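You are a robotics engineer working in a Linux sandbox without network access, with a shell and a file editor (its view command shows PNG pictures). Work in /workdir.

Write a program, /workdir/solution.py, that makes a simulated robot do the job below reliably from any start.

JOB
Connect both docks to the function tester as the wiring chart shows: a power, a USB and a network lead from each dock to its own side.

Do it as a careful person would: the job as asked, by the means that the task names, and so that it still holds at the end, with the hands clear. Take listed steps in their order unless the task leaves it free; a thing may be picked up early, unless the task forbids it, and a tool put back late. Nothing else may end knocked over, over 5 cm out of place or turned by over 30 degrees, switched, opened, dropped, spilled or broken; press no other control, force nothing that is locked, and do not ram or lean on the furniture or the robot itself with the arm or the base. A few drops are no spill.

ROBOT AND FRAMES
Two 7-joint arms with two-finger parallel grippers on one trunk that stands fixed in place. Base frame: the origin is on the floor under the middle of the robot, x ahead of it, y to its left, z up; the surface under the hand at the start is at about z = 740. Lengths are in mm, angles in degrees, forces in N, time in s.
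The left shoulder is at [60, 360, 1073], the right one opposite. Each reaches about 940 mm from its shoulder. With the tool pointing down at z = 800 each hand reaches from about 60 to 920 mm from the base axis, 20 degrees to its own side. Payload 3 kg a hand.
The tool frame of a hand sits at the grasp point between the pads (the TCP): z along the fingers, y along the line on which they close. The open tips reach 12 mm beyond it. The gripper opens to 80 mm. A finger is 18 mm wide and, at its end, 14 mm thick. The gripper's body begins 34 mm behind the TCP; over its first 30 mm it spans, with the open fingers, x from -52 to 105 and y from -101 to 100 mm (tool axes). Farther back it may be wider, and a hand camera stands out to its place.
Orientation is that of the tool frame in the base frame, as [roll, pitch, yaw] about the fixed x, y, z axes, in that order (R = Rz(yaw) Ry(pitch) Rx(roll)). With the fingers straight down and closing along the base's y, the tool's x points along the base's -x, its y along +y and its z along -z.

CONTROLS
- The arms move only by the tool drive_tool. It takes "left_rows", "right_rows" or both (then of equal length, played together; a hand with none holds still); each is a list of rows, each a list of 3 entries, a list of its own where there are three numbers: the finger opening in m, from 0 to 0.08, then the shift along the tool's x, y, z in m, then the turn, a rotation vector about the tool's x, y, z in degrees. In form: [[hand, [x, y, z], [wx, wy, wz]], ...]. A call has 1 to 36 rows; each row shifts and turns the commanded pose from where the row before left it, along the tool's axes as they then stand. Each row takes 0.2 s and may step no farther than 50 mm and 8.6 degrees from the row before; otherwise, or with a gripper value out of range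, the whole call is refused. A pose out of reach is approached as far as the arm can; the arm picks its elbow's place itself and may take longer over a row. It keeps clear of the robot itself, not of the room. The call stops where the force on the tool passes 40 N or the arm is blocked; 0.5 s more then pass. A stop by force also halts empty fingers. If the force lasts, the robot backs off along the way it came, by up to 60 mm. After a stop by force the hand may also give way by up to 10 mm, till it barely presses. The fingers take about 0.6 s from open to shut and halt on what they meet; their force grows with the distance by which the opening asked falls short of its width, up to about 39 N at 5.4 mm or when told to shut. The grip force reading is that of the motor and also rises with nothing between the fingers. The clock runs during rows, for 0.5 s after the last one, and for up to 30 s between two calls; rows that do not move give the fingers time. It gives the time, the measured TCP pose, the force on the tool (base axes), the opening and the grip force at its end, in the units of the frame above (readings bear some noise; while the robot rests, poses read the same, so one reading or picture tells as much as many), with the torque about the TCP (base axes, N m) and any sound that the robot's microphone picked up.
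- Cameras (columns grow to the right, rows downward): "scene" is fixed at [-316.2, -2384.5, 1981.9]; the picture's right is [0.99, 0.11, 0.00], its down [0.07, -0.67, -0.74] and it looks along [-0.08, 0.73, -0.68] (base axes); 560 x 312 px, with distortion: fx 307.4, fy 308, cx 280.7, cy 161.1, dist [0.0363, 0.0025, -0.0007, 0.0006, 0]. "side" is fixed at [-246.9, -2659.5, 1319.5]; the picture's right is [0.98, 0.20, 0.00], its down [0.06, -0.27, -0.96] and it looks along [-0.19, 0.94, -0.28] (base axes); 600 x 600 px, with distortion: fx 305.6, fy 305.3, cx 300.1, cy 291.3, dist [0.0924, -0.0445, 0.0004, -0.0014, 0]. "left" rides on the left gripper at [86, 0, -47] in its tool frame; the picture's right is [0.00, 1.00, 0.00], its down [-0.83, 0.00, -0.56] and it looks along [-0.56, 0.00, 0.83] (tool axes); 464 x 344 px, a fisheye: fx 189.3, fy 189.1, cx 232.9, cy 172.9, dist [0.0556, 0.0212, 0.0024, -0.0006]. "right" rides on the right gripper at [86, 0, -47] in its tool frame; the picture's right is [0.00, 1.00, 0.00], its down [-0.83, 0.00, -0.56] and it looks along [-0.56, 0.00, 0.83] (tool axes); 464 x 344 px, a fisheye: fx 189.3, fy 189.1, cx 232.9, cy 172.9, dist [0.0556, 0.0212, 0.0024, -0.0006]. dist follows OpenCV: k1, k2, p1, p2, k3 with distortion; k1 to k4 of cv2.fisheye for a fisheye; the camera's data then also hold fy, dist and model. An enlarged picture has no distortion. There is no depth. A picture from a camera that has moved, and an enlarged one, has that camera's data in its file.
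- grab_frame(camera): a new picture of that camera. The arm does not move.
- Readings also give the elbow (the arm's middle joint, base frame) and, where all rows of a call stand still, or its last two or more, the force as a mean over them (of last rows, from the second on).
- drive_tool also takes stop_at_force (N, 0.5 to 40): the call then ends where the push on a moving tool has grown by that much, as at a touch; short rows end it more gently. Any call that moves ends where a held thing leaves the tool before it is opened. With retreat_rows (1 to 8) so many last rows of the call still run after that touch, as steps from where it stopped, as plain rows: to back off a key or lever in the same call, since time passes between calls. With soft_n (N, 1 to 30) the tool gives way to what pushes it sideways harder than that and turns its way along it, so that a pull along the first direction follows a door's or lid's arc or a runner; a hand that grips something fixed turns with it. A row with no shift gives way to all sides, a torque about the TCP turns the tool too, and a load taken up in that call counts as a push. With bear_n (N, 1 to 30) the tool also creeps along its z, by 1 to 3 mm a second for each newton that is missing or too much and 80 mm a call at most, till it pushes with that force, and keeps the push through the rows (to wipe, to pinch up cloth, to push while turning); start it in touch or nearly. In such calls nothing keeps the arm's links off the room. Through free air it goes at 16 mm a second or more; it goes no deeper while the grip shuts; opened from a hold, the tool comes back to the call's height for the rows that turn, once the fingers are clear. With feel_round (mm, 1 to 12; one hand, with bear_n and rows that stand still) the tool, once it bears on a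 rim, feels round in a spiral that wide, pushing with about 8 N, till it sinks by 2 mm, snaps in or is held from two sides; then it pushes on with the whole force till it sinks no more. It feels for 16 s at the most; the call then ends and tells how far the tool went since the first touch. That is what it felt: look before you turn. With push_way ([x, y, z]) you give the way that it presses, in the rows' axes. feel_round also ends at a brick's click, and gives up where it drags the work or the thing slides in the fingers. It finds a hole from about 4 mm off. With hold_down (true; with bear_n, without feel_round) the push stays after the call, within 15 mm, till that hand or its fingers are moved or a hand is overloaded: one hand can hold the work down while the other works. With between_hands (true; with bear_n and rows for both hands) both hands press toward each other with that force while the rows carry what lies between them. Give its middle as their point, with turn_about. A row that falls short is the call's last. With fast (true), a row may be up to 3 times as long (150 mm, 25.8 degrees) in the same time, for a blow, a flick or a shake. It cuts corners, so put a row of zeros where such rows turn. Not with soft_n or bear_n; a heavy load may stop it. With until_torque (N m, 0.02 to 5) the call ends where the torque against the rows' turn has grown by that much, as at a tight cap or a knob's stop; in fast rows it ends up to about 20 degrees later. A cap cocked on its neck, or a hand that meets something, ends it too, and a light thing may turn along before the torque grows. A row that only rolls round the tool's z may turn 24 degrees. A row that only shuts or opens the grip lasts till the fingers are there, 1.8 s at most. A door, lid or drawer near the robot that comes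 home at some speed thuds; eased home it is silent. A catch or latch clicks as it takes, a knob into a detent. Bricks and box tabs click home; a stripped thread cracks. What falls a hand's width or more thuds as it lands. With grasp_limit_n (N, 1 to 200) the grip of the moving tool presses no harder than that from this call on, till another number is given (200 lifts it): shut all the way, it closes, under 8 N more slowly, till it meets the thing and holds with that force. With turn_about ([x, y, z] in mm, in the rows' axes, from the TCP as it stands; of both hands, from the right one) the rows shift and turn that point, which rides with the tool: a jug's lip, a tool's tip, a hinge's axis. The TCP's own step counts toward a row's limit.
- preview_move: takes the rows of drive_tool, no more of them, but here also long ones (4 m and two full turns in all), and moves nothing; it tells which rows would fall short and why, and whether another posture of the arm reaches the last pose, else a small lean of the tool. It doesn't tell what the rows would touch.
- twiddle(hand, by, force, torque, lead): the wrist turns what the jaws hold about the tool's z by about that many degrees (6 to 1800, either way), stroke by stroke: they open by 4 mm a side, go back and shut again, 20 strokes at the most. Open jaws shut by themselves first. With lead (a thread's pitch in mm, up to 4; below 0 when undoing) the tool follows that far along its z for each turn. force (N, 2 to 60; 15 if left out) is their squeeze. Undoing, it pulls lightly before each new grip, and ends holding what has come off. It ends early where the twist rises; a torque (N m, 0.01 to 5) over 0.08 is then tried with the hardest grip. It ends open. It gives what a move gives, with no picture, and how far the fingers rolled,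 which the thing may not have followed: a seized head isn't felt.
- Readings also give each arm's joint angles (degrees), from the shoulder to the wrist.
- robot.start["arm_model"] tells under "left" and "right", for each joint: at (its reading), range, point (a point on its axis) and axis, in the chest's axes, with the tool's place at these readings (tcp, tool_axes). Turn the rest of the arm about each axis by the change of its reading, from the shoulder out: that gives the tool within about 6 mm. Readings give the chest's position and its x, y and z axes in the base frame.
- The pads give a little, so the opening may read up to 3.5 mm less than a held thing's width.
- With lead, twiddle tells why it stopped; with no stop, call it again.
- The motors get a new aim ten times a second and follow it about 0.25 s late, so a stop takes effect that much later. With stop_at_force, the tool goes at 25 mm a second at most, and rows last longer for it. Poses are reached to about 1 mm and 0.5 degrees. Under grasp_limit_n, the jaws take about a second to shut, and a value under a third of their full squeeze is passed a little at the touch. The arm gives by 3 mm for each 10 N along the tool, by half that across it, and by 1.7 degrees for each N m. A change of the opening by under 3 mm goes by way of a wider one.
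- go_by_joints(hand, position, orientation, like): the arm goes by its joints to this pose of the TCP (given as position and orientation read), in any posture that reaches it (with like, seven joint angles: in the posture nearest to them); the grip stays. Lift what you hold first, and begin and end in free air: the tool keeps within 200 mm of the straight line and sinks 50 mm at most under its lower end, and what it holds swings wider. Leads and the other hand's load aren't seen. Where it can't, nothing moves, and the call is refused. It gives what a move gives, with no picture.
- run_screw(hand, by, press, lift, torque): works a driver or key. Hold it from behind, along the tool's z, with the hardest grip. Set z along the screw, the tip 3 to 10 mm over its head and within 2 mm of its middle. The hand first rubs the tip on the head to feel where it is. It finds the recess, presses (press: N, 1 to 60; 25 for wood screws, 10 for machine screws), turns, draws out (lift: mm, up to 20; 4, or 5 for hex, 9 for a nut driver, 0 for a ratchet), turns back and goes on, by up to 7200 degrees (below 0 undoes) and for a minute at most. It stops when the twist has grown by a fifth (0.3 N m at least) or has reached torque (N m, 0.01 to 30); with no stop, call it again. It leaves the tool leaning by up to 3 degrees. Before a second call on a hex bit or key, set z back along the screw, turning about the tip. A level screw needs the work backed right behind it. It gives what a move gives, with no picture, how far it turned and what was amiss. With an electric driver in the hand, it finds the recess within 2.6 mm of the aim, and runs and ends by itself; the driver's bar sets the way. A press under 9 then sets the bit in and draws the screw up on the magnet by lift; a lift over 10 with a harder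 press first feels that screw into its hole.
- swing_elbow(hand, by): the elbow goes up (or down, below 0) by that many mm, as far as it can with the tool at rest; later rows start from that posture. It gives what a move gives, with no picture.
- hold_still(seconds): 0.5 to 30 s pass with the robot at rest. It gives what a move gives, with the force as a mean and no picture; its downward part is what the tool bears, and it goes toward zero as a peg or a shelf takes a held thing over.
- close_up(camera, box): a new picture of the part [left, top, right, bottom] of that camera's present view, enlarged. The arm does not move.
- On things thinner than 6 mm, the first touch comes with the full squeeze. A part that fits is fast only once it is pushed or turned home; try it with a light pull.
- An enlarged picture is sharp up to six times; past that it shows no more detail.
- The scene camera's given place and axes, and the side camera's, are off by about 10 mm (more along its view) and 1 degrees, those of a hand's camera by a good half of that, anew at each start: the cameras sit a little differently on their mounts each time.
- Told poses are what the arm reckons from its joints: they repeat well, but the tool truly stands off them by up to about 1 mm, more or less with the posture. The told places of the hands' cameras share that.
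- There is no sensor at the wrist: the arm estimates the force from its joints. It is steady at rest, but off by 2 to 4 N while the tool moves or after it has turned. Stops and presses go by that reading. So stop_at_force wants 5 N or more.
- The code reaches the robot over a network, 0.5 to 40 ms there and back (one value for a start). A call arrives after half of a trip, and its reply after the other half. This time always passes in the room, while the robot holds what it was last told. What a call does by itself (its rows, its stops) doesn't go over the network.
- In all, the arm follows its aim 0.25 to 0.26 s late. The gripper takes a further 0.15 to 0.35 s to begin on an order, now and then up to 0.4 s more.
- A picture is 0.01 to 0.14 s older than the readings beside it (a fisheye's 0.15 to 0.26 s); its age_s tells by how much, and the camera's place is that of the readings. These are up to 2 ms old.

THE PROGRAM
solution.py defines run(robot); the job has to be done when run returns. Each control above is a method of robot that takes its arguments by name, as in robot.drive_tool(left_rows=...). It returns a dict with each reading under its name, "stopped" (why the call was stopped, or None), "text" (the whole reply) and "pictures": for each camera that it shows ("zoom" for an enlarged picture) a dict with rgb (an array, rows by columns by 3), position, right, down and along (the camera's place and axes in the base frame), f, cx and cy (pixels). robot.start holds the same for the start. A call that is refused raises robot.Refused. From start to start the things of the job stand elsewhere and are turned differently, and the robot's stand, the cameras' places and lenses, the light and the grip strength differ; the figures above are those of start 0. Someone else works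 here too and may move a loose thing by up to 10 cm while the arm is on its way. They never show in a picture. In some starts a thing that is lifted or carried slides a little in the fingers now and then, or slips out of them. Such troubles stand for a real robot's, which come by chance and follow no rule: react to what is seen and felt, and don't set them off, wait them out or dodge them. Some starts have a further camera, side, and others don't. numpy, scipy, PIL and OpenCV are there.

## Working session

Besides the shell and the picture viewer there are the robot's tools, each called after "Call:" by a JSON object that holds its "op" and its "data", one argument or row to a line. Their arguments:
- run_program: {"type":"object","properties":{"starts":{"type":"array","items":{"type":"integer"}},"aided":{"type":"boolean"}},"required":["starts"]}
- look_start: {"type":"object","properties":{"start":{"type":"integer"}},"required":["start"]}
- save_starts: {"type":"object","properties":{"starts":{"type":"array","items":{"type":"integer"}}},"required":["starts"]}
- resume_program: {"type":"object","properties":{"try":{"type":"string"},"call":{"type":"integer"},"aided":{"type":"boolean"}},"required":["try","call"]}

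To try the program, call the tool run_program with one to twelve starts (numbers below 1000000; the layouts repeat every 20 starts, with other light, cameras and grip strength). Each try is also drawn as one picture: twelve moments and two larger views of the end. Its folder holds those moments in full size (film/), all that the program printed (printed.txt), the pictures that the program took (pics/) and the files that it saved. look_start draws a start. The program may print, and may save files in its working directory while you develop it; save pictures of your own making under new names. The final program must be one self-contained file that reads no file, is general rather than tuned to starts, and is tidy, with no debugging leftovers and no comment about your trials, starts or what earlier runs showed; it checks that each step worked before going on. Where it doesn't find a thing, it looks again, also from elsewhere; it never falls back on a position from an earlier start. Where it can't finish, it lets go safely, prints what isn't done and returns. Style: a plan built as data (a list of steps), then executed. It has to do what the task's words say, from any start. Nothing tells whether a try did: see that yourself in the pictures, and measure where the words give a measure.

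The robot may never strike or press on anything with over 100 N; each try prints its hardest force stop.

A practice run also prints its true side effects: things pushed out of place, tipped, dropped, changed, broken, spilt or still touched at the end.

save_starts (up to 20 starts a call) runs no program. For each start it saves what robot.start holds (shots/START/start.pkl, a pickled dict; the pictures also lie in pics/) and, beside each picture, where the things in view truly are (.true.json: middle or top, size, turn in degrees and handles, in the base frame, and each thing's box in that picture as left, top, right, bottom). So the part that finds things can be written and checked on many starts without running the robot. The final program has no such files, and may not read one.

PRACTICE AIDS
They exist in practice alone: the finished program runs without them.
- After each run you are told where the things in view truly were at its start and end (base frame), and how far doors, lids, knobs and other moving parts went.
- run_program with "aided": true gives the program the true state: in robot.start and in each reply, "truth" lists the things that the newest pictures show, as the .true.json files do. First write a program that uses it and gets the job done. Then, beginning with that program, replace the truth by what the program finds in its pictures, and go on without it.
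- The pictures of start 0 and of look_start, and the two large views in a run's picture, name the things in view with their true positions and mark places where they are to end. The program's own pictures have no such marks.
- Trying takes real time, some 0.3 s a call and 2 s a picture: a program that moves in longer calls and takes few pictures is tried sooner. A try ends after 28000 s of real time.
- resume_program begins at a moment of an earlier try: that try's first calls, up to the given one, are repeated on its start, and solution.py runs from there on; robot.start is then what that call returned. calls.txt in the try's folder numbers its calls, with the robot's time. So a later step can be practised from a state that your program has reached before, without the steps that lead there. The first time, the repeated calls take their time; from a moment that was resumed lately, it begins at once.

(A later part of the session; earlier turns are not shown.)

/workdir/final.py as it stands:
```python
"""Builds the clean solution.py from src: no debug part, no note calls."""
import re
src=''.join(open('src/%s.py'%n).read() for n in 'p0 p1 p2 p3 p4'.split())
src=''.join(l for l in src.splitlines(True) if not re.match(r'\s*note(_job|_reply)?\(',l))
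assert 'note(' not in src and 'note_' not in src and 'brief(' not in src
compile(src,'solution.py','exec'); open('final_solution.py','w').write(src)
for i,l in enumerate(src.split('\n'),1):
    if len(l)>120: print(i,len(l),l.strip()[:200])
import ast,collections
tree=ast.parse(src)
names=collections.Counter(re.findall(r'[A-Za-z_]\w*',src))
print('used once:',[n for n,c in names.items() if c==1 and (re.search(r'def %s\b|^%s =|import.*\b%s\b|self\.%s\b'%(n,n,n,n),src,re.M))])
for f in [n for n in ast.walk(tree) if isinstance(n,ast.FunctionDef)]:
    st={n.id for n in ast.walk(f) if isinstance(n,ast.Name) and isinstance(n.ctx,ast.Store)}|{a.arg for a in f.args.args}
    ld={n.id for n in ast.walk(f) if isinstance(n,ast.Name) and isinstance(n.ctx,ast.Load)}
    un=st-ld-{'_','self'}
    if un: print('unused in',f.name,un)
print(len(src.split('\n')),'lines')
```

```bash
cd /workdir; python3 final.py; sed -n 1,420p final_solution.py
```

```text
used once: ['numpy', '__str__']
1582 lines
"""Wires both docks to the function tester: a power, a USB and a network lead for each side.

Each arm measures the sockets and its own camera. The leads are parted and laid out side by side in lanes.
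Then each plug is picked up, pushed home till it snaps, and at last inspected from above.
Lengths are in mm, angles in degrees and forces in N.
"""
from collections import namedtuple
from itertools import islice, permutations, product

import cv2
import numpy as np
from scipy.optimize import least_squares, linear_sum_assignment
from scipy.spatial.transform import Rotation

UP = np.array([0.0, 0.0, 1.0])
CAMERA = np.array([86.0, 0.0, -47.0])  # a hand camera's place in the tool frame
BENCH_Z = 740.0       # rough height of the bench, to begin the search with
SOCKET_HEIGHT = 35.6  # of all sockets above the mat
EDGE = -280.0         # from the panel to the bench's front edge
WALL = 530.0          # from the tester's middle to the wall on its left
CABLE = 4.0           # a cable's thickness
LINK = 5.0            # the step in which a cable is traced
MIDDLE = 32           # the number of the link in a cable's middle
SPAN = 58.0           # between the plugs of a lead that is laid out in a U
LEG = 164.0           # from the bend of that U to its plugs
HANG = 185.0          # a lead that is lifted so high by its middle just touches the mat
ALOFT = 310.0         # at this height it hangs clear of the devices
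TILT = 20.0           # a level plug is held with this lean, which keeps the hand off the devices
HOLD_BACK = 4.0       # the TCP holds a plug this far behind the middle of its body
TIP = 14.6            # the fingertips reach this far below the TCP
SURE = 1.05           # a plug's outline that scores higher is no chance likeness
HIDDEN = 0.35         # a cable that shows less of its width lies under another
SIDES = {"left": 1, "right": -1}

# body, nose: length, width, height; hole: half width, half height;
# sockets: distance from the tester's middle to its own socket and to the dock's, as the chart pairs them;
# sag: how far the connected lead reaches out from the panel.
Kind = namedtuple("Kind", "name body nose hole sockets sag")
KINDS = {kind.name: kind for kind in (
    Kind("power", (28.0, 12.0, 12.0), (9.0, 5.5, 5.5), (3.0, 3.0), (104.0, 184.0), 175.0),
    Kind("USB", (28.0, 17.0, 9.0), (9.0, 12.0, 4.5), (6.3, 2.6), (68.0, 220.0), 160.0),
    Kind("network", (26.0, 15.0, 14.0), (13.0, 11.7, 8.0), (6.2, 4.4), (32.0, 256.0), 135.0))}

Pose = namedtuple("Pose", "position rotation")
Plug = namedtuple("Plug", "kind middle yaw score course", defaults=((),))
Link = namedtuple("Link", "point yaw shown")  # of a cable; yaw points back to the plug, shown is the visible share
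Crossing = namedtuple("Crossing", "links spot on_top plug other")  # of two plugs' cables, so many links behind each
Grasp = namedtuple("Grasp", "cost pose opening thickness")
Lift = namedtuple("Lift", "grasp arm way rotation")  # rotation: of the hand when the lead points at the panel
Step = namedtuple("Step", "action hand lead tries")


class Lane(namedtuple("Lane", "x y")):
    """Room for a lead that points at the panel; x and y give the spot between its plugs in the panel's frame."""

    def contains(self, x, y):
        return (abs(y - self.y) < 45) & (x < self.x + 50) & (x > self.x - LEG - 20)


class Trouble(Exception):
    """Something did not work out; it may be tried again."""


# ---------------------------------------------------------------- geometry

def turn(axis, degrees):
    return cv2.Rodrigues(np.radians(float(degrees)) * np.eye(3)["xyz".index(axis)])[0]


def tool_axes(yaw=0.0, tilt=0.0, roll=0.0):
    """Fingers down and leaning ahead by tilt, with the camera on the robot's side."""
    return turn("z", yaw) @ turn("x", roll) @ turn("y", -tilt) @ np.diag([-1.0, 1.0, -1.0])


def tool_yaw(rotation):
    return np.degrees(np.arctan2(-rotation[0, 1], rotation[1, 1]))


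def heading(yaw):
    return np.array([np.cos(np.radians(yaw)), np.sin(np.radians(yaw)), 0.0])


def bearing(vector):
    return np.degrees(np.arctan2(vector[1], vector[0]))


def wrapped(degrees):
    return (degrees + 180.0) % 360.0 - 180.0


def shifted(pose, shift):
    return Pose(pose.position + shift, pose.rotation)


def corners(along, width, height):
    return np.array(list(product(along, (-width / 2, width / 2), (-height / 2, height / 2))))


def camera_axes(picture):
    return np.stack([picture[name] for name in ("right", "down", "along")], 1)


def waypoints(start, end, longest, widest):
    """Evenly spaced poses on the straight way between two poses, the first one left out."""
    shift = end.position - start.position
    spin = Rotation.from_matrix(start.rotation.T @ end.rotation).as_rotvec()
    count = int(max(np.linalg.norm(shift) / longest, np.degrees(np.linalg.norm(spin)) / widest)) + 1
    return [Pose(start.position + shift * k / count, start.rotation @ cv2.Rodrigues(spin * k / count)[0])
            for k in range(1, count + 1)]


def aimed(target, distance, yaw, elevation, tilt, roll=0.0):
    """The pose from which the hand's camera sees the target from a given distance and direction."""
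    rotation = tool_axes(yaw, tilt, roll)
    sight = np.cos(np.radians(elevation)) * heading(yaw) - np.sin(np.radians(elevation)) * UP
    return Pose(target - distance * sight - rotation @ CAMERA, rotation)


class Panel:
    """The common front of tester and docks, at the sockets' height; x runs into the devices, y to the left."""

    def __init__(self, x, y, z, yaw):
        self.yaw = yaw
        self.origin = np.array([x, y, z])
        self.axes = turn("z", yaw)
        self.inward = self.axes[:, 0]
        self.mat_z = z - SOCKET_HEIGHT

    def point(self, x, y, z=0.0):
        return self.origin + np.stack(np.broadcast_arrays(x, y, z), -1) @ self.axes.T

    def local(self, points):
        return (points - self.origin) @ self.axes


# Boxes in the panel's frame (x range, y range, height above the mat): tester, wall, tray, docks and terminals.
FIXTURES = [((0, 110), (-129, 129), 84), ((-900, 400), (WALL, 900), 900), ((-255, 400), (-900, -432), 36)] + [
    (x, sorted((side * inner, side * outer)), top) for side in (1, -1)
    for x, inner, outer, top in (((0, 219), 160, 280, 60), ((12, 219), 170, 270, 100), ((25, 219), 165, 275, 116))]

# Points on the gripper's body and its camera, in the tool frame.
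HAND = [(side * x, y, z) for side in (1, -1) for x, z in ((17, -34), (25, -46), (31, -64), (31, -95))
        for y in range(-100, 101, 10)] + [
    (x, side * y, z) for side in (1, 0, -1)
    for x, y, z in ((-52, 16, -47), (-52, 16, -65), (-52, 16, -82), (95, 10, -50), (109, 10, -70), (76, 10, -63))]


def on_mat(x, y):
    return (x > EDGE) & (y > -418) & (y < WALL - 5) & ((x < -2) | (abs(y) > 283))


def clearance(panel, boxes, pose, opening):
    """The gap between the hand at a pose and the nearest of the boxes."""
    fingers = [(x, side * (opening / 2 + y), z) for x in (-9, 9) for side in (1, -1)
               for y, z in ((0, 10), (7, 10), (14, 10), (0, 0), (15, 0), (0, -12), (19, -12), (26, -34))]
    points = panel.local(pose.position + np.array(HAND + fingers) @ pose.rotation.T) + SOCKET_HEIGHT * UP
    low = np.array([(x[0], y[0], -50) for x, y, _ in boxes])[:, None]
    high = np.array([(x[1], y[1], top) for x, y, top in boxes])[:, None]
    beyond = np.maximum(low - points, points - high)
    return (np.linalg.norm(np.maximum(beyond, 0), axis=-1) + np.minimum(beyond.max(-1), 0)).min()


# ---------------------------------------------------------------- arms

class Chain:
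    """An arm's kinematics, for choosing a posture that is clear of the joints' limits and of the wall."""

    def __init__(self, start, hand, side):
        model = start["arm_model"][hand]
        self.side = side
        self.home = np.array(model["at"])
        self.low, self.high = np.array(model["range"]).T
        self.points = np.array(model["point"]) + start["chest position"]
        self.axes = np.array(model["axis"]) / np.linalg.norm(model["axis"], axis=1)[:, None]
        self.tcp = np.array(model["tcp"]) + start["chest position"]
        self.tool = np.array(model["tool_axes"]).T
        self.elbow_room = 400.0

    def forward(self, angles):
        turns = Rotation.from_rotvec(self.axes * (angles - self.home)[:, None], degrees=True).as_matrix()
        rotation, shift, joints = np.eye(3), np.zeros(3), []
        for point, step in zip(self.points, turns):
            joints.append(rotation @ point + shift)
            shift = shift + rotation @ (point - step @ point)
            rotation = rotation @ step
        outward = self.side * np.array(joints)[2:5, 1] + (0, 0, 25) - self.elbow_room
        return rotation @ self.tcp + shift, rotation @ self.tool, outward

    def posture(self, pose):
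        """Joint angles with the elbow turned inward and the wrist flat, or None where there are none."""
        def misfit(angles):
            tcp, axes, outward = self.forward(angles)
            room = np.minimum(angles - self.low, self.high - angles)
            return np.concatenate([tcp - pose.position, 300 * cv2.Rodrigues(axes @ pose.rotation.T)[0].ravel(),
                                   np.logaddexp(0, outward / 20 + 1), np.logaddexp(0, 3 - room / 3),
                                   [0.015 * angles[4], 0.006 * angles[2]]])

        swivel = -self.side * bearing(pose.position - self.points[0])
        angles = np.array([swivel + 15, 25, -15, 135, 0, 15, swivel + self.side * tool_yaw(pose.rotation)])
        for attempt in range(40):
            errors = misfit(angles)
            slopes = np.stack([misfit(angles + nudge) - errors for nudge in 0.01 * np.eye(7)], 1) / 0.01
            step = -np.linalg.solve(slopes.T @ slopes + 1e-4 * 1.25 ** attempt * np.eye(7), slopes.T @ errors)
            angles = angles + step / max(1.0, abs(step).max() / 15)
            if abs(step).max() < 0.3:
                break
        reached = np.linalg.norm(misfit(angles)[:6]) < 1.5 and self.forward(angles)[2].max() < 0
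        inside = (angles > self.low + 3).all() and (angles < self.high - 3).all()
        plain = angles[1] > -70 and abs(angles[2]) < 85 and abs(angles[4]) < (80 if angles[3] < 163 else 35)
        return angles if reached and inside and plain else None


class Arm:
    """One arm with its gripper and its hand camera."""

    def __init__(self, robot, hand):
        self.robot, self.hand = robot, hand
        self.side = SIDES[hand]
        self.chain = Chain(robot.start, hand, self.side)
        self.panel, self.mount = None, np.zeros(6)
        self.opening, self.snaps = 80.0, 0
        self.read(robot.start)
        self.aim = self.pose
        self.lens = (robot.start["pictures"][hand], self.pose)

    def read(self, reply):
        rotation = Rotation.from_euler("xyz", reply[self.hand + "_orientation"], degrees=True).as_matrix()
        self.pose = Pose(np.array(reply[self.hand + "_position"], float), rotation)
        self.width = reply[self.hand + "_width"]
        self.angles = np.array(reply[self.hand + "_joint angles"], float)
        self.snaps += "snap" in str(reply.get("heard"))
        return reply["stopped"]

    def call(self, control, **arguments):
        """Runs a control that moves the arm; tells whether it was stopped."""
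        try:
            stopped = self.read(getattr(self.robot, control)(**arguments))
        except self.robot.Refused as refusal:
            self.aim = self.pose
            raise Trouble("a move was refused: %s" % refusal)
        if stopped or np.linalg.norm(self.pose.position - self.aim.position) > 10:
            self.aim = self.pose
        return bool(stopped)

    def reaches(self, *poses):
        return all(self.chain.posture(pose) is not None for pose in poses)

    def travel(self, *poses):
        """Goes through free air along straight lines, in short hops that each have a chosen posture."""
        if not self.reaches(poses[-1]):
            raise Trouble("the %s arm cannot reach there" % self.hand)
        legs = zip((self.aim,) + poses, poses)
        for hop in [hop for start, end in legs for hop in waypoints(start, end, 130.0, 30.0)]:
            for lean in (0, 8, 16, 26):
                goal = Pose(hop.position, hop.rotation @ turn("y", lean))
                posture = self.chain.posture(goal)
                if posture is not None:
                    self.hop(goal, posture)
                    break

    def hop(self, goal, posture):
        count = int(abs(posture - self.angles).max() / 35) + 1
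        start, before = self.aim, self.angles
        spin = cv2.Rodrigues(start.rotation.T @ goal.rotation)[0]
        for share in np.arange(1, count + 1) / count:
            self.aim = pose = Pose(start.position + share * (goal.position - start.position),
                                   start.rotation @ cv2.Rodrigues(share * spin)[0])
            orientation = Rotation.from_matrix(pose.rotation).as_euler("xyz", degrees=True)
            stopped = self.call("go_by_joints", hand=self.hand, position=pose.position.tolist(),
                                orientation=orientation.tolist(), like=(before + share * (posture - before)).tolist())
            if stopped or np.linalg.norm(self.pose.position - pose.position) > 10:
                raise Trouble("the %s arm was stopped on its way" % self.hand)

    def slide(self, position, rotation=None, step=20.0, rest=0, **options):
        """Moves the tool along a short straight line and rests for some rows; tells whether it was stopped."""
        goal = Pose(position, self.aim.rotation if rotation is None else rotation)
        step = max(step, np.linalg.norm(position - self.aim.position) / 33)
        return self.drive(waypoints(self.aim, goal, step, 3.0) + [goal] * rest, **options)

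    def drive(self, poses, **options):
        rows = [[self.opening / 1000, (start.rotation.T @ (end.position - start.position) / 1000).round(7).tolist(),
                 Rotation.from_matrix(start.rotation.T @ end.rotation).as_rotvec(degrees=True).round(4).tolist()]
                for start, end in zip([self.aim] + poses, poses)]
        self.aim = poses[-1]
        return self.call("drive_tool", **{self.hand + "_rows": rows}, **options)

    def bear(self, way, force, **options):
        """Creeps along a direction of the base frame till the tool pushes with that force."""
        self.drive([self.aim] * 8, bear_n=force, push_way=(self.pose.rotation.T @ way).tolist(), **options)
        self.aim = self.pose

    def grip(self, opening):
        self.opening = opening
        self.drive([self.aim] * 2)

    def is_loaded(self):
        return self.opening == 0 and self.width > 0.8

    def holds(self, thickness):
        """Tells whether the fingers are shut on something that thick; a network plug on its side is 1 mm thinner."""
        give = {KINDS["network"].body[1]: 1.45, CABLE: 3.2}.get(thickness, 2.4)
        return self.opening == 0 and -give < self.width - thickness < 1.0

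    def settle(self):
        self.call("hold_still", seconds=0.5)

    def look(self):
        return View(self.robot.grab_frame(camera=self.hand)["pictures"][self.hand], self.mount)

    def pose_in(self, view):
        """Where the hand was when it took a picture."""
        picture, pose = self.lens
        moved = camera_axes(view.picture) @ camera_axes(picture).T
        return Pose(view.picture["position"] - moved @ (picture["position"] - pose.position), moved @ pose.rotation)

    def look_at(self, points):
        """An enlarged picture that shows the given points."""
        picture, pose = self.lens
        moved = self.pose.rotation @ pose.rotation.T
        camera = dict(picture, position=self.pose.position + moved @ (picture["position"] - pose.position))
        camera.update({name: moved @ picture[name] for name in ("right", "down", "along")})
        pixels = View(camera, self.mount).project(points)
        size = np.array(picture["rgb"].shape[1::-1])
        low = np.clip(pixels.min(0), (60, 20), size - (80, 40))
        high = np.clip(pixels.max(0), low + 12, size - (60, 20))
        box = [int(value) for value in (*low, *(high + 1))]
        return View(self.robot.close_up(camera=self.hand, box=box)["pictures"]["zoom"], self.mount)


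# ---------------------------------------------------------------- pictures

class View:
    """A picture with its camera; mount is the measured shift and turn of the camera on its bracket."""

    def __init__(self, picture, mount):
        self.picture = picture
        self.rgb = picture["rgb"].astype(np.float32)
        self.remount(mount)

    def remount(self, mount):
        axes = camera_axes(self.picture)
        self.origin = self.picture["position"] + axes @ mount[:3]
        self.axes = axes @ cv2.Rodrigues(np.radians(mount[3:]))[0]

    def project(self, points):
        seen, lens = (np.asarray(points, float) - self.origin) @ self.axes, self.picture
        if lens.get("model") == "fisheye":
            radius = np.hypot(seen[..., 0], seen[..., 1]) + 1e-9
            angle = np.arctan2(radius, seen[..., 2])
            bent = angle * (1 + sum(k * angle ** (2 * n + 2) for n, k in enumerate(lens["dist"])))
            scale = np.where(angle < 1.15, bent, 9.0) / radius
        else:
            scale = 1 / np.maximum(seen[..., 2], 1e-3)
        return np.stack([lens["cx"] + lens["f"] * seen[..., 0] * scale,
                         lens["cy"] + lens.get("fy", lens["f"]) * seen[..., 1] * scale], -1)

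    def sample(self, points, image=None):
        """The picture's values at a two-dimensional array of points; NaN outside of it."""
        pixels = np.clip(self.project(points), -9, 9999).astype(np.float32)
        return cv2.remap(self.rgb if image is None else image, pixels[..., 0], pixels[..., 1],
                         cv2.INTER_LINEAR, borderValue=(np.nan,) * 3)

    def pixel_size(self, point):
        return np.linalg.norm(point - self.origin) / self.picture["f"]


def locate_panel(view):
    """A rough place of the panel, from the pattern of its red and yellow socket labels."""
    red, green, blue = np.moveaxis(cv2.GaussianBlur(view.rgb, (0, 0), 1.0), -1, 0)
    total = red + green + blue + 30
    labels = {"power": np.clip((red - np.maximum(green, blue)) / total, 0, 0.2),
              "network": np.clip((np.minimum(red, green) - blue) / total, 0, 0.2)}
    x, y = np.meshgrid(np.arange(450, 880, 3.0), np.arange(-250, 250, 3.0))
    grid = np.stack([x, y, np.full_like(x, BENCH_Z + SOCKET_HEIGHT)], -1)
    best, panel = 1.8, None
    for yaw in range(-12, 13):
        score = sum(np.nan_to_num(view.sample(grid + heading(yaw + 90) * (side * offset + rim), tint))
                    for name, tint in labels.items() for offset in KINDS[name].sockets
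                    for side in (1, -1) for rim in (-8, 8))
        if score.max() > best:
            best, panel = score.max(), Panel(*grid.reshape(-1, 3)[score.argmax()], yaw)
    if panel is None:
        raise Trouble("the sockets are not in view")
    return panel


def locate_hole(view, panel, offset, kind, reach):
    """The middle of an empty socket within reach of where the panel puts it, or None."""
    cell = 0.25

    def grid(margin):
        return np.meshgrid(*(np.arange(-half - margin, half + margin + 0.01, cell) for half in (11.5, 10)))

    y, z = grid(0)
    wide, high = kind.hole
    outside = np.hypot(y, z) - wide if wide == high else np.maximum(abs(y) - wide, abs(z) - high)
    pattern = np.clip(0.5 + outside / 0.8, 0, 1).astype(np.float32)
    y, z = grid(reach)
    patch = view.sample(panel.point(0.0, offset + y, z))[..., 0]
    if np.isnan(patch).mean() > 0.3:
        return None
    score = cv2.matchTemplate(np.nan_to_num(patch, nan=float(np.nanmean(patch))), pattern, cv2.TM_CCOEFF_NORMED)
    row, column = np.unravel_index(score.argmax(), score.shape)
    if score.max() < 0.75 or not (0 < row < len(score) - 1 and 0 < column < len(score) - 1):
        return None

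    def peak(index, before, at, after):
        return (index + 0.5 * (before - after) / (before - 2 * at + after)) * cell - reach

    return panel.point(0.0, offset + peak(column, *score[row, column - 1:column + 2]),
                       peak(row, *score[row - 1:row + 2, column]))


def calibrate(views, panel, side):
    """Fits the camera's mount and the panel's place to the sockets of one side, seen from many ways."""
    sockets = [(side * offset, kind) for kind in KINDS.values() for offset in kind.sockets]
    fit = np.concatenate([np.zeros(6), panel.origin, [panel.yaw]])

    def apply(values):
        for view in views:
```

```bash
cd /workdir; sed -n 420,860p final_solution.py
```

```text
        for view in views:
            view.remount(values[:6])
        return Panel(*values[6:])

    for reach in (30, 8, 4, 2):
        panel = apply(fit)
        holes = [(view, offset, locate_hole(view, panel, offset, kind, reach))
                 for view in views for offset, kind in sockets]
        seen = [(view, offset, view.project(hole)) for view, offset, hole in holes if hole is not None]
        if len(seen) < 3 * len(sockets):
            raise Trouble("too few sockets were seen")

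        def misfit(values):
            trial = apply(values)
            errors = [(view.project(trial.point(0.0, offset)) - pixel) * view.pixel_size(trial.origin)
                      for view, offset, pixel in seen]
            return np.concatenate(errors + [values[:3] / 50, values[3:6] / 5])

        result = least_squares(misfit, fit, loss="soft_l1", f_scale=0.3)
        fit = result.x
    if np.median(abs(result.fun)) > 0.5:
        raise Trouble("the sockets do not fit the panel's layout")
    return fit[:6], Panel(*fit[6:])


# ---------------------------------------------------------------- leads and plugs in pictures

def mat_brightness(rgb):
    pixels = rgb.reshape(-1, 3)
    greens = pixels[pixels[:, 0] < 0.8 * pixels[:, 1], 1]
    if len(greens) < 200:
        raise Trouble("the mat is not in view")
    return np.median(greens)


def tints(rgb, sheen):
    """How surely each pixel has each lead's colour; rgb and sheen are in units of the mat's brightness."""
    red, green, blue = np.moveaxis(rgb, -1, 0)
    signs = {"power": (red - 1.5 * green + 0.5 * blue - 0.25) / 0.3,
             "network": (green - blue - 0.35) / 0.4,
             "USB": (np.minimum(red, blue) - 0.6 * sheen - 0.95) / 0.4}
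    return {name: np.clip(0.5 + np.nan_to_num(sign, nan=-1.0), 0, 1).astype(np.float32)
            for name, sign in signs.items()}


def patch(middle, yaw, along, across):
    """A level grid of points round a middle, turned by yaw."""
    along, across = np.meshgrid(along, across)
    return middle + np.stack([along, across, 0 * along], -1) @ turn("z", yaw).T


class Chart:
    """The mat as one picture shows it, redrawn from straight above with one cell to the mm."""

    def __init__(self, panel, view, middle, reach):
        self.panel, self.view = panel, view
        x, y, _ = panel.local(middle)
        self.x, self.y = np.meshgrid(x + np.arange(-reach, reach), y + np.arange(-reach, reach), indexing="ij")
        self.points = panel.point(self.x, self.y, 7 - SOCKET_HEIGHT)
        rgb = view.sample(self.points)
        eye = panel.local(view.origin)
        share = 70 / (eye[2] + SOCKET_HEIGHT)  # of the line of sight, where it is as high as the docks
        x, y = self.x + share * (eye[0] - self.x), self.y + share * (eye[1] - self.y)
        behind_dock = (self.x > 0) & (x > 0) & (abs(y) < 283)
        self.seen = on_mat(self.x, self.y) & ~behind_dock & ~np.isnan(rgb[..., 0])
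        self.brightness = mat_brightness(rgb[self.seen])
        rgb = rgb / self.brightness
        self.sheen = cv2.medianBlur(np.where(self.seen, 80 * rgb[..., 0], 45).clip(0, 255).astype(np.uint8), 61) / 80
        self.tints = {name: tint * self.seen for name, tint in tints(rgb, self.sheen).items()}
        self.cables = np.max(list(self.tints.values()), axis=0)

    def at(self, layer, points):
        """A layer's values under a two-dimensional array of points."""
        cells = (self.panel.local(points)[..., :2] - (self.x[0, 0], self.y[0, 0])).astype(np.float32)
        return cv2.remap(np.asarray(layer, np.float32), cells[..., 1], cells[..., 0], cv2.INTER_LINEAR)

    def beside(self, layer, spot, yaw, inner, outer):
        """A layer's mean over two strips as wide as a finger, on either side of a spot."""
        across = np.linspace(inner, outer, 10)
        return self.at(layer, patch(spot, yaw, np.arange(-9, 14), np.r_[across, -across])).mean()

    def covered_by(self, plug, margin):
        """The cells under a plug's body and nose."""
        along, across, _ = np.moveaxis((self.points - plug.middle) @ turn("z", plug.yaw), -1, 0)
        length, width, _ = np.array(plug.kind.body) / 2 + margin
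        return (along > -length) & (along < length + plug.kind.nose[0]) & (abs(across) < width)

    def is_taken(self, lane, kind):
        """Tells whether a lead of another kind lies in a lane."""
        inside = lane.contains(self.x, self.y)
        return sum((tint[inside] > 0.6).sum() for name, tint in self.tints.items() if name != kind.name) > 250

    def plugs(self, kind, seated):
        """The loose plugs of one kind, best first; seated gives points on those in sockets."""
        tint = self.tints[kind.name]
        spots = self.points[cv2.blur(tint, (7, 7)) > 0.75][:30000]
        for point in seated:
            ray = point - self.view.origin
            shadow = point + ray * (self.points[0, 0, 2] - point[2]) / ray[2]
            spots = spots[np.linalg.norm(spots - shadow, axis=1) > 16]
        if not len(spots):
            return []
        spots[:, 2] = self.panel.mat_z + kind.body[2] / 2
        length, width, _ = np.array(kind.body) / 2
        grid = patch(np.zeros(3), 0, np.arange(-36, 36.1, 1.5), np.arange(-15, 15.1, 1.5))
        along, side = grid[..., 0], abs(grid[..., 1])
        parts = ((1.0, (abs(along) < length - 1) & (side < width - 1)),
                 (0.4, (along < -length) & (side < 1)),
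                 (-0.4, (abs(along) < length) & (side > width + 2) & (side < width + 6)),
                 (-0.3, (along < -length - 2) & (along > -length - 12) & (side > 5) & (side < width + 4)),
                 (-0.2, (along > length + 2) & (along < length + 8) & (side < width)),
                 (-0.3, (along > length + kind.nose[0] + 2) & (side < 5)))
        weights = sum(weight * part / part.sum() for weight, part in parts)
        grid, weights, yaws = grid[weights != 0], weights[weights != 0], np.arange(-180.0, 180.0, 6.0)
        scores = np.array([self.at(tint, spots[:, None] + grid @ turn("z", yaw).T) @ weights for yaw in yaws])
        found = []
        while scores.max() > 0.8:
            which, spot = np.unravel_index(scores.argmax(), scores.shape)
            found.append(self.traced(Plug(kind, spots[spot], yaws[which], scores.max())))
            offsets = abs((spots - spots[spot]) @ turn("z", yaws[which]))
            scores[:, (offsets[:, 0] < 28) & (offsets[:, 1] < 11)] = 0
        return found

    def traced(self, plug):
        """The plug with the course of its cable, which is followed under other cables too."""
        own = self.tints[plug.kind.name]
        guide = np.maximum(own, 0.4 * self.cables)
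        point, yaw, course = plug.middle - (plug.kind.body[0] / 2 + 4) * heading(plug.yaw), plug.yaw, []
        bends = np.arange(-24, 25, 3)
        while len(course) < 50:
            ways = np.array([heading(yaw + bend) for bend in bends])
            ahead = self.at(guide, point - ways[:, None] * np.arange(2, 15)[:, None]).mean(1) - (bends / 90) ** 2
            if ahead.max() < 0.25 or (len(course) > 8 and max(link.shown for link in course[-8:]) < 0.5):
                break
            yaw += np.average(bends, weights=ahead > 0.93 * ahead.max())
            point = point - LINK * heading(yaw)
            across = self.at(own, patch(point, yaw, np.arange(-2.5, 2.6, 0.5), np.arange(-3.5, 3.6, 0.5)))
            course.append(Link(point, yaw, across.sum(0).min() * 0.5 / CABLE))
        while course and course[-1].shown < 0.5:
            course.pop()
        return plug._replace(course=course)


def crossings(plug, other):
    """Yields the places where a plug or its cable crosses another plug or its cable."""
    courses = [[Link(one.middle + ahead * heading(one.yaw), one.yaw, HIDDEN) for ahead in (20, 0)] + list(one.course)
               for one in (plug, other)]
    first, second = (np.array([complex(*link.point[:2]) for link in course]) for course in courses)
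    one, two, gap = np.diff(first)[:, None], np.diff(second), second[:-1] - first[:-1, None]
    skew = (one.conj() * two).imag + 1e-9
    shares = (gap.conj() * two).imag / skew, (gap.conj() * one).imag / skew
    for places in np.argwhere(np.all([(share >= 0) & (share < 1) for share in shares], axis=0)):
        mine, theirs = (min(link.shown for link in course[max(place - 2, 0):place + 4])
                        for course, place in zip(courses, places))
        yield Crossing(tuple(places - 2), courses[0][places[0]].point, theirs < mine, plug, other)


def outside(view, points, pixels):
    """How far the pixels lie outside the outline of a convex solid, in mm at the solid."""
    image = view.project(points)
    hull = image[cv2.convexHull(image.astype(np.float32), returnPoints=False)[:, 0]]
    edges = np.roll(hull, -1, axis=0) - hull
    normals = edges[:, ::-1] * (1, -1) / (np.linalg.norm(edges, axis=1, keepdims=True) + 1e-9)
    return (pixels @ normals.T - (hull * normals).sum(1)).max(-1) * view.pixel_size(points.mean(0))


def fit_plug(chart, plug, alike):
    """Fits the outline of a lying plug to the picture behind a chart; alike are other plugs of its colour."""
    kind, view, rounding = plug.kind, chart.view, 1.5
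    length, width, height = kind.body
    body = corners((rounding - length / 2, length / 2 - rounding), width - 2 * rounding, height - 2 * rounding)
    boot = np.vstack([corners([-length / 2], 3.4, 3.4), corners([-length / 2 - 9], 1.6, 1.6)])
    nose = corners((length / 2 + 2, length / 2 + kind.nose[0]), *kind.nose[1:])
    cable = corners((-length / 2 - 10, -length / 2 - 25), 5, 5)
    grid = patch(plug.middle, plug.yaw, np.arange(-28, 28, 0.4), np.arange(-22, 22, 0.4))
    colours = tints(view.sample(grid) / chart.brightness, chart.at(chart.sheen, grid))
    pixels, tint = view.project(grid).reshape(-1, 2), colours.pop(kind.name).ravel()
    hidden = sum(colours.values()).ravel() > 0.3
    for other in alike:
        hidden |= chart.at(chart.covered_by(other, 2.0), grid).ravel() > 0.5

    def distance(values, solid, pixels):
        return outside(view, plug.middle + (*values[:2], 0) + solid @ turn("z", plug.yaw + values[2]).T, pixels)

    values = np.zeros(4)
    for softness in (2.0, 0.6):
        used = ((abs(distance(values, body, pixels) - rounding) < 1 + 2.5 * softness) & ~hidden
                & (distance(values, nose, pixels) > 0) & (distance(values, cable, pixels) > 0))

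        def misfit(values):
            gap = np.minimum(distance(values, body, pixels[used]), distance(values, boot, pixels[used]))
            drawn = 0.5 + 0.5 * np.tanh((rounding + values[3] - gap) / softness)
            return np.concatenate([drawn - tint[used], values * (0.2, 0.2, 0.1, 5)])

        result = least_squares(misfit, values, loss="soft_l1", f_scale=0.5, max_nfev=25)
        values = result.x
    score = np.mean(abs(result.fun) < 0.5)
    return chart.traced(Plug(kind, plug.middle + (*values[:2], 0), plug.yaw + values[2], score))


def held_frame(pose):
    """The axes that a level plug has in the fingers."""
    return pose.rotation @ tool_axes(0, TILT).T


def measure_held(shots, kind, height):
    """The height of a held plug's tip above the TCP and its pitch, or None where its edges are not seen.

    The shots have different backgrounds, so only the plug's own edges are the same in all of them.
    """
    length, width, thickness = kind.body
    offsets = np.arange(-7, 7, 0.05)

    def edge(along, across, z):
        y, z = np.meshgrid(across, z + offsets)
        points = np.stack([np.full_like(y, HOLD_BACK + along), y, z], -1)
        profiles = []
        for view, pose in shots:
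            rgb = cv2.GaussianBlur(view.sample(pose.position + points @ held_frame(pose).T), (0, 0), 1.5)
            ahead, behind = np.roll(rgb, -2, axis=0), np.roll(rgb, 2, axis=0)
            contrast = (ahead - behind) / (ahead + behind + 40).mean(-1, keepdims=True)
            profiles.append(np.nan_to_num(np.linalg.norm(contrast.mean(1), axis=-1)) * (abs(offsets) < 6.8))
        return np.minimum(np.median(profiles, axis=0), 4 * np.min(profiles, axis=0))

    def peak(profile, least):
        best = np.argmax(profile / (1 + (offsets / 3.5) ** 2))
        return offsets[best] if profile[best] > least else None

    front = edge(length / 2 - 1.3, np.arange(2.5 - width / 2, width / 2 - 2.5, 0.1), height + thickness / 2)
    lift = peak(front, 0.08)
    if lift is None:
        return None
    rear = np.minimum(*(edge(1 - length / 2, side * np.arange(3.2, width / 2 - 1.2, 0.1), height + lift - thickness / 2)
                        for side in (1, -1)))
    slope = -(peak(rear, 0.05) or 0.0) / (length - 2.3)
    return height + lift + slope * (1.3 + kind.nose[0]), np.degrees(np.arctan(slope))


def seating_gap(view, panel, kind, offset):
    """How far a plug stands out from its seat, seen from above; None where no plug shows there."""
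    length, width, height = kind.body
    cell, start = 0.25, 8.0
    y, x = np.meshgrid(np.arange(-width / 2 - 3, width / 2 + 3, cell), -np.arange(start, length + 16, cell))
    colours = tints(view.sample(panel.point(x, offset + y, height / 2 - 0.5)) / mat_brightness(view.rgb), 0.6)
    on_body = colours.pop(kind.name).sum(1) * cell > (width + 7) / 2
    crossed = sum(colours.values()).sum(1) * cell > 2
    tally = np.cumsum(np.where(on_body, cell, -cell * ~crossed))
    return start + cell * (tally.argmax() + 1) - length if tally.max() > 6 else None

# ---------------------------------------------------------------- leads on the mat

class Lead:
    """One side's lead of one kind, with its sockets and its loose plugs as they were last seen."""

    def __init__(self, hand, kind):
        self.hand, self.kind, self.side = hand, kind, SIDES[hand]
        self.sockets = [self.side * y for y in kind.sockets]
        self.empty = list(self.sockets)
        self.plugs = []    # one for each empty socket; one that was not seen scores 0
        self.berth = None  # the lane in which it waits to be connected
        self.failed = []   # grasps that have led nowhere
        self.handled = 0   # how often it was reached for

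    def __str__(self):
        return "%s %s lead" % (self.hand, self.kind.name)

    def unseen_plug(self, panel, y, x=-80):
        return Plug(self.kind, panel.point(x, y, self.kind.body[2] / 2 - SOCKET_HEIGHT), panel.yaw, 0.0)

    def covers(self, panel, plug):
        """How far a plug, with room for the fingers at its sides, reaches under the arc of this lead."""
        room = np.vstack([corners((-14, 6), 48, 0), (24, 0, 0)]) @ turn("z", plug.yaw).T
        x, y, _ = np.moveaxis(panel.local(plug.middle[..., None, :] + room), -1, 0)
        depth, across, half = x + self.kind.sag, abs(y - np.mean(self.sockets)), np.ptp(self.sockets) / 2
        slope = (half - 25) / (self.kind.sag - 65)
        return np.min([depth, half - across, (25 + slope * depth - across) / np.hypot(1, slope)], axis=0).max(-1)

    def misses(self, pose, opening):
        """How much a grasp has in common with those that have led nowhere."""
        gaps = [(np.linalg.norm(pose.position - old.pose.position), np.linalg.norm(pose.rotation - old.pose.rotation),
                 abs(opening - old.opening)) for old in self.failed]
        return sum(0.5 * (shift < 6) * (1 + (spread < 2)) + 0.5 * (shift < 40 and spin < 0.2)
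                   for shift, spin, spread in gaps)

    def is_seen(self):
        return all(plug.score for plug in self.plugs)

    def front(self):
        return np.average([plug.middle for plug in self.plugs], 0, [0.01 + (plug.score > 0) for plug in self.plugs])

    def stands_upright(self):
        """Tells whether the bend stands on edge, so that from above both halves of the cable run together there."""
        if len(self.plugs) < 2:
            return False
        gaps = [np.linalg.norm(one.point - other.point) for one, other in zip(*(plug.course for plug in self.plugs))]
        return len(gaps) > 22 and max(gaps[21:27]) < 30

    def crossings(self, other):
        return [crossing for pair in product(self.plugs, other.plugs) for crossing in crossings(*pair)]

    def lies_on(self, other):
        return any(crossing.on_top for crossing in self.crossings(other))

    def hitch(self, other):
        """The one crossing that keeps this lead from lying wholly under another, if a plug can be put back over it."""
        found = [crossing for crossing in self.crossings(other) if max(crossing.links) < MIDDLE]
        over = [crossing for crossing in found if crossing.on_top]
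        if len(over) != 1 or not other.lies_on(self):
            return None
        links, spot, _, plug, theirs = over[0]
        turns = [wrapped(bearing(one.middle - spot) - bearing(plug.middle - spot)) for one in [theirs] + self.plugs]
        passes_mate = turns[0] * sum(turns[1:]) > 0
        return None if passes_mate or any(one.plug is plug and one.links < links for one in found) else over[0]

    def blocks(self, panel, lane):
        x, y, _ = panel.local(np.vstack([outline(plug) for plug in self.plugs])).T
        return lane.contains(x, y).any()


def crowding(first, second):
    """How much two plugs, each with the cable behind it, are in the way of gripping each other."""
    total = 0.0
    for one, other in ((first, second), (second, first)):
        along, across, _ = np.moveaxis((other.middle - one.middle) @ turn("z", one.yaw), -1, 0)
        total = total + np.maximum(0, 40 - np.hypot(along - np.clip(along, -130, 25), across))
    return total


def outline(plug):
    """Points along a plug and its traced cable."""
    return np.array([plug.middle + 18 * heading(plug.yaw), plug.middle] + [link.point for link in plug.course])


def off_course(plug, point):
    """How far a point is from a plug and its traced cable."""
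    return np.linalg.norm(outline(plug) - point, axis=1).min()


def pair_misfit(first, second):
    """How unlike two plugs look to the ends of one lead, whose traced halves meet or leave the mat side by side."""
    gap = min(off_course(first, outline(second)[-1]), off_course(second, outline(first)[-1]))
    return gap + apart(first, second) / 4


def apart(first, second):
    return np.linalg.norm((first.middle - second.middle)[:2])


def merged(plugs):
    """The best sighting of each plug; a doubtful one that lies on a traced cable is just that cable."""
    kept = []
    for plug in sorted(plugs, key=lambda plug: -min(plug.score, 1.3) - len(plug.course) / 500):
        if all(apart(plug, other) > 16 and (plug.score > SURE or off_course(other, plug.middle) > 10)
               for other in kept if other.kind is plug.kind):
            kept.append(plug)
    return kept


def matched(known, ranges, seen):
    """For each known plug the sighting within its range that fits it best, or None."""
    costs = np.ones((len(known), len(seen) + len(known)))
    for (row, old), (column, new) in product(enumerate(known), enumerate(seen)):
        ruled_out = old.kind is not new.kind or apart(old, new) > ranges[row]
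        costs[row, column] = apart(old, new) / 500 + 3 * max(0, 1.15 - new.score) + 9 * ruled_out
    return [seen[column] if column < len(seen) else None for column in linear_sum_assignment(costs)[1]]


# ---------------------------------------------------------------- the job

# Views of the sockets for calibration: y aimed at, half width shown, distance, yaw, elevation, tilt, roll.
SURVEY_VIEWS = ((140, 135, 260, 0, 38, 15, 0), (140, 135, 220, 25, 35, 15, 0), (140, 135, 220, -25, 35, 15, 0),
                (140, 135, 220, 0, 35, 15, 20), (140, 135, 220, 0, 35, 15, -20), (140, 135, 210, 0, 50, -10, 0),
                (70, 55, 170, 0, 28, 20, 0), (220, 55, 170, 0, 28, 20, 0))

# Places of the camera over an arm's own half of the mat (x, y, height); the first two cover most of it.
LOOKOUTS = ((-190, 60, 290), (-190, 280, 290), (-40, 340, 290), (-130, 170, 250), (-130, -60, 290), (-200, 380, 250))

# Lanes where a lead can wait while its berth is taken; beside the docks they reach further ahead.
SPARE_LANES = [Lane(x, y) for y in range(-375, 420, 20) for x in (-100, -50, 0) if abs(y) > 330 or x < -60]

# Tilts that the hand may have when it grips the middle of a cable.
LEANS = (0, 14, -14, 28, -28)


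class Job:
    """The actions of the plan; each takes an arm and a lead, and raises Trouble where it fails."""

    def __init__(self, robot):
        self.arms = {hand: Arm(robot, hand) for hand in SIDES}
        self.leads = [Lead(hand, kind) for hand in ("right", "left") for kind in KINDS.values()]
        self.panel = None
        self.active = None   # the arm that is at work; the other is parked
        self.sightings = []  # the loose plugs on the whole mat, while nothing has moved since they were seen

    def seated(self):
        return {y: lead.kind for lead in self.leads for y in lead.sockets if y not in lead.empty}

    def connected(self):
        return [lead for lead in self.leads if not lead.empty]

    # ------------------------------------------------------------ moving about

    def room(self, arm, pose, opening):
        """The gap between the hand at a pose and the fixtures or the seated plugs."""
        plugs = [((-length - 6, 0), (y - width / 2, y + width / 2), SOCKET_HEIGHT + height / 2)
                 for y, kind in self.seated().items() for length, width, height in [kind.body]]
        return clearance(arm.panel, FIXTURES + plugs, pose, opening)

    def is_clear(self, arm, poses, opening, margin=1.0):
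        way = [poses[0]] + [pose for leg in zip(poses, poses[1:]) for pose in waypoints(*leg, 12.0, 6.0)]
        return all(self.room(arm, pose, opening) > margin for pose in way)

    def fly(self, arm, pose):
        """Takes the empty hand to a pose, above the height of the devices."""
        floor = (self.panel.mat_z if self.panel else BENCH_Z) + 150
        way = [shifted(end, (floor - end.position[2]) * UP) for end in (arm.aim, pose) if end.position[2] < floor - 5]
        arm.travel(*way, pose)

    def park(self, arm, _):
        middle = self.panel.origin[1] if self.panel else 0.0
        self.fly(arm, Pose(np.array([390.0, middle + 330 * arm.side, 1420.0]), tool_axes()))

    def take(self, hand):
        """The arm of one side, with the other one out of its way."""
        if self.active is not self.arms[hand]:
            self.park(next(arm for arm in self.arms.values() if arm.hand != hand), None)
            self.active = self.arms[hand]
        return self.active

    def look_from(self, arm, poses, points):
        """An enlarged picture of some points from the first of the poses that the arm reaches, or None."""
        for pose in poses:
            if arm.reaches(pose):
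                self.fly(arm, pose)
                arm.settle()
                return arm.look_at(points)
        return None

    def down_at(self, spot, rotation):
        """The pose over a spot where the fingertips are just clear of the mat, by both arms' measure."""
        mat_z = np.mean([arm.panel.mat_z for arm in self.arms.values()])
```

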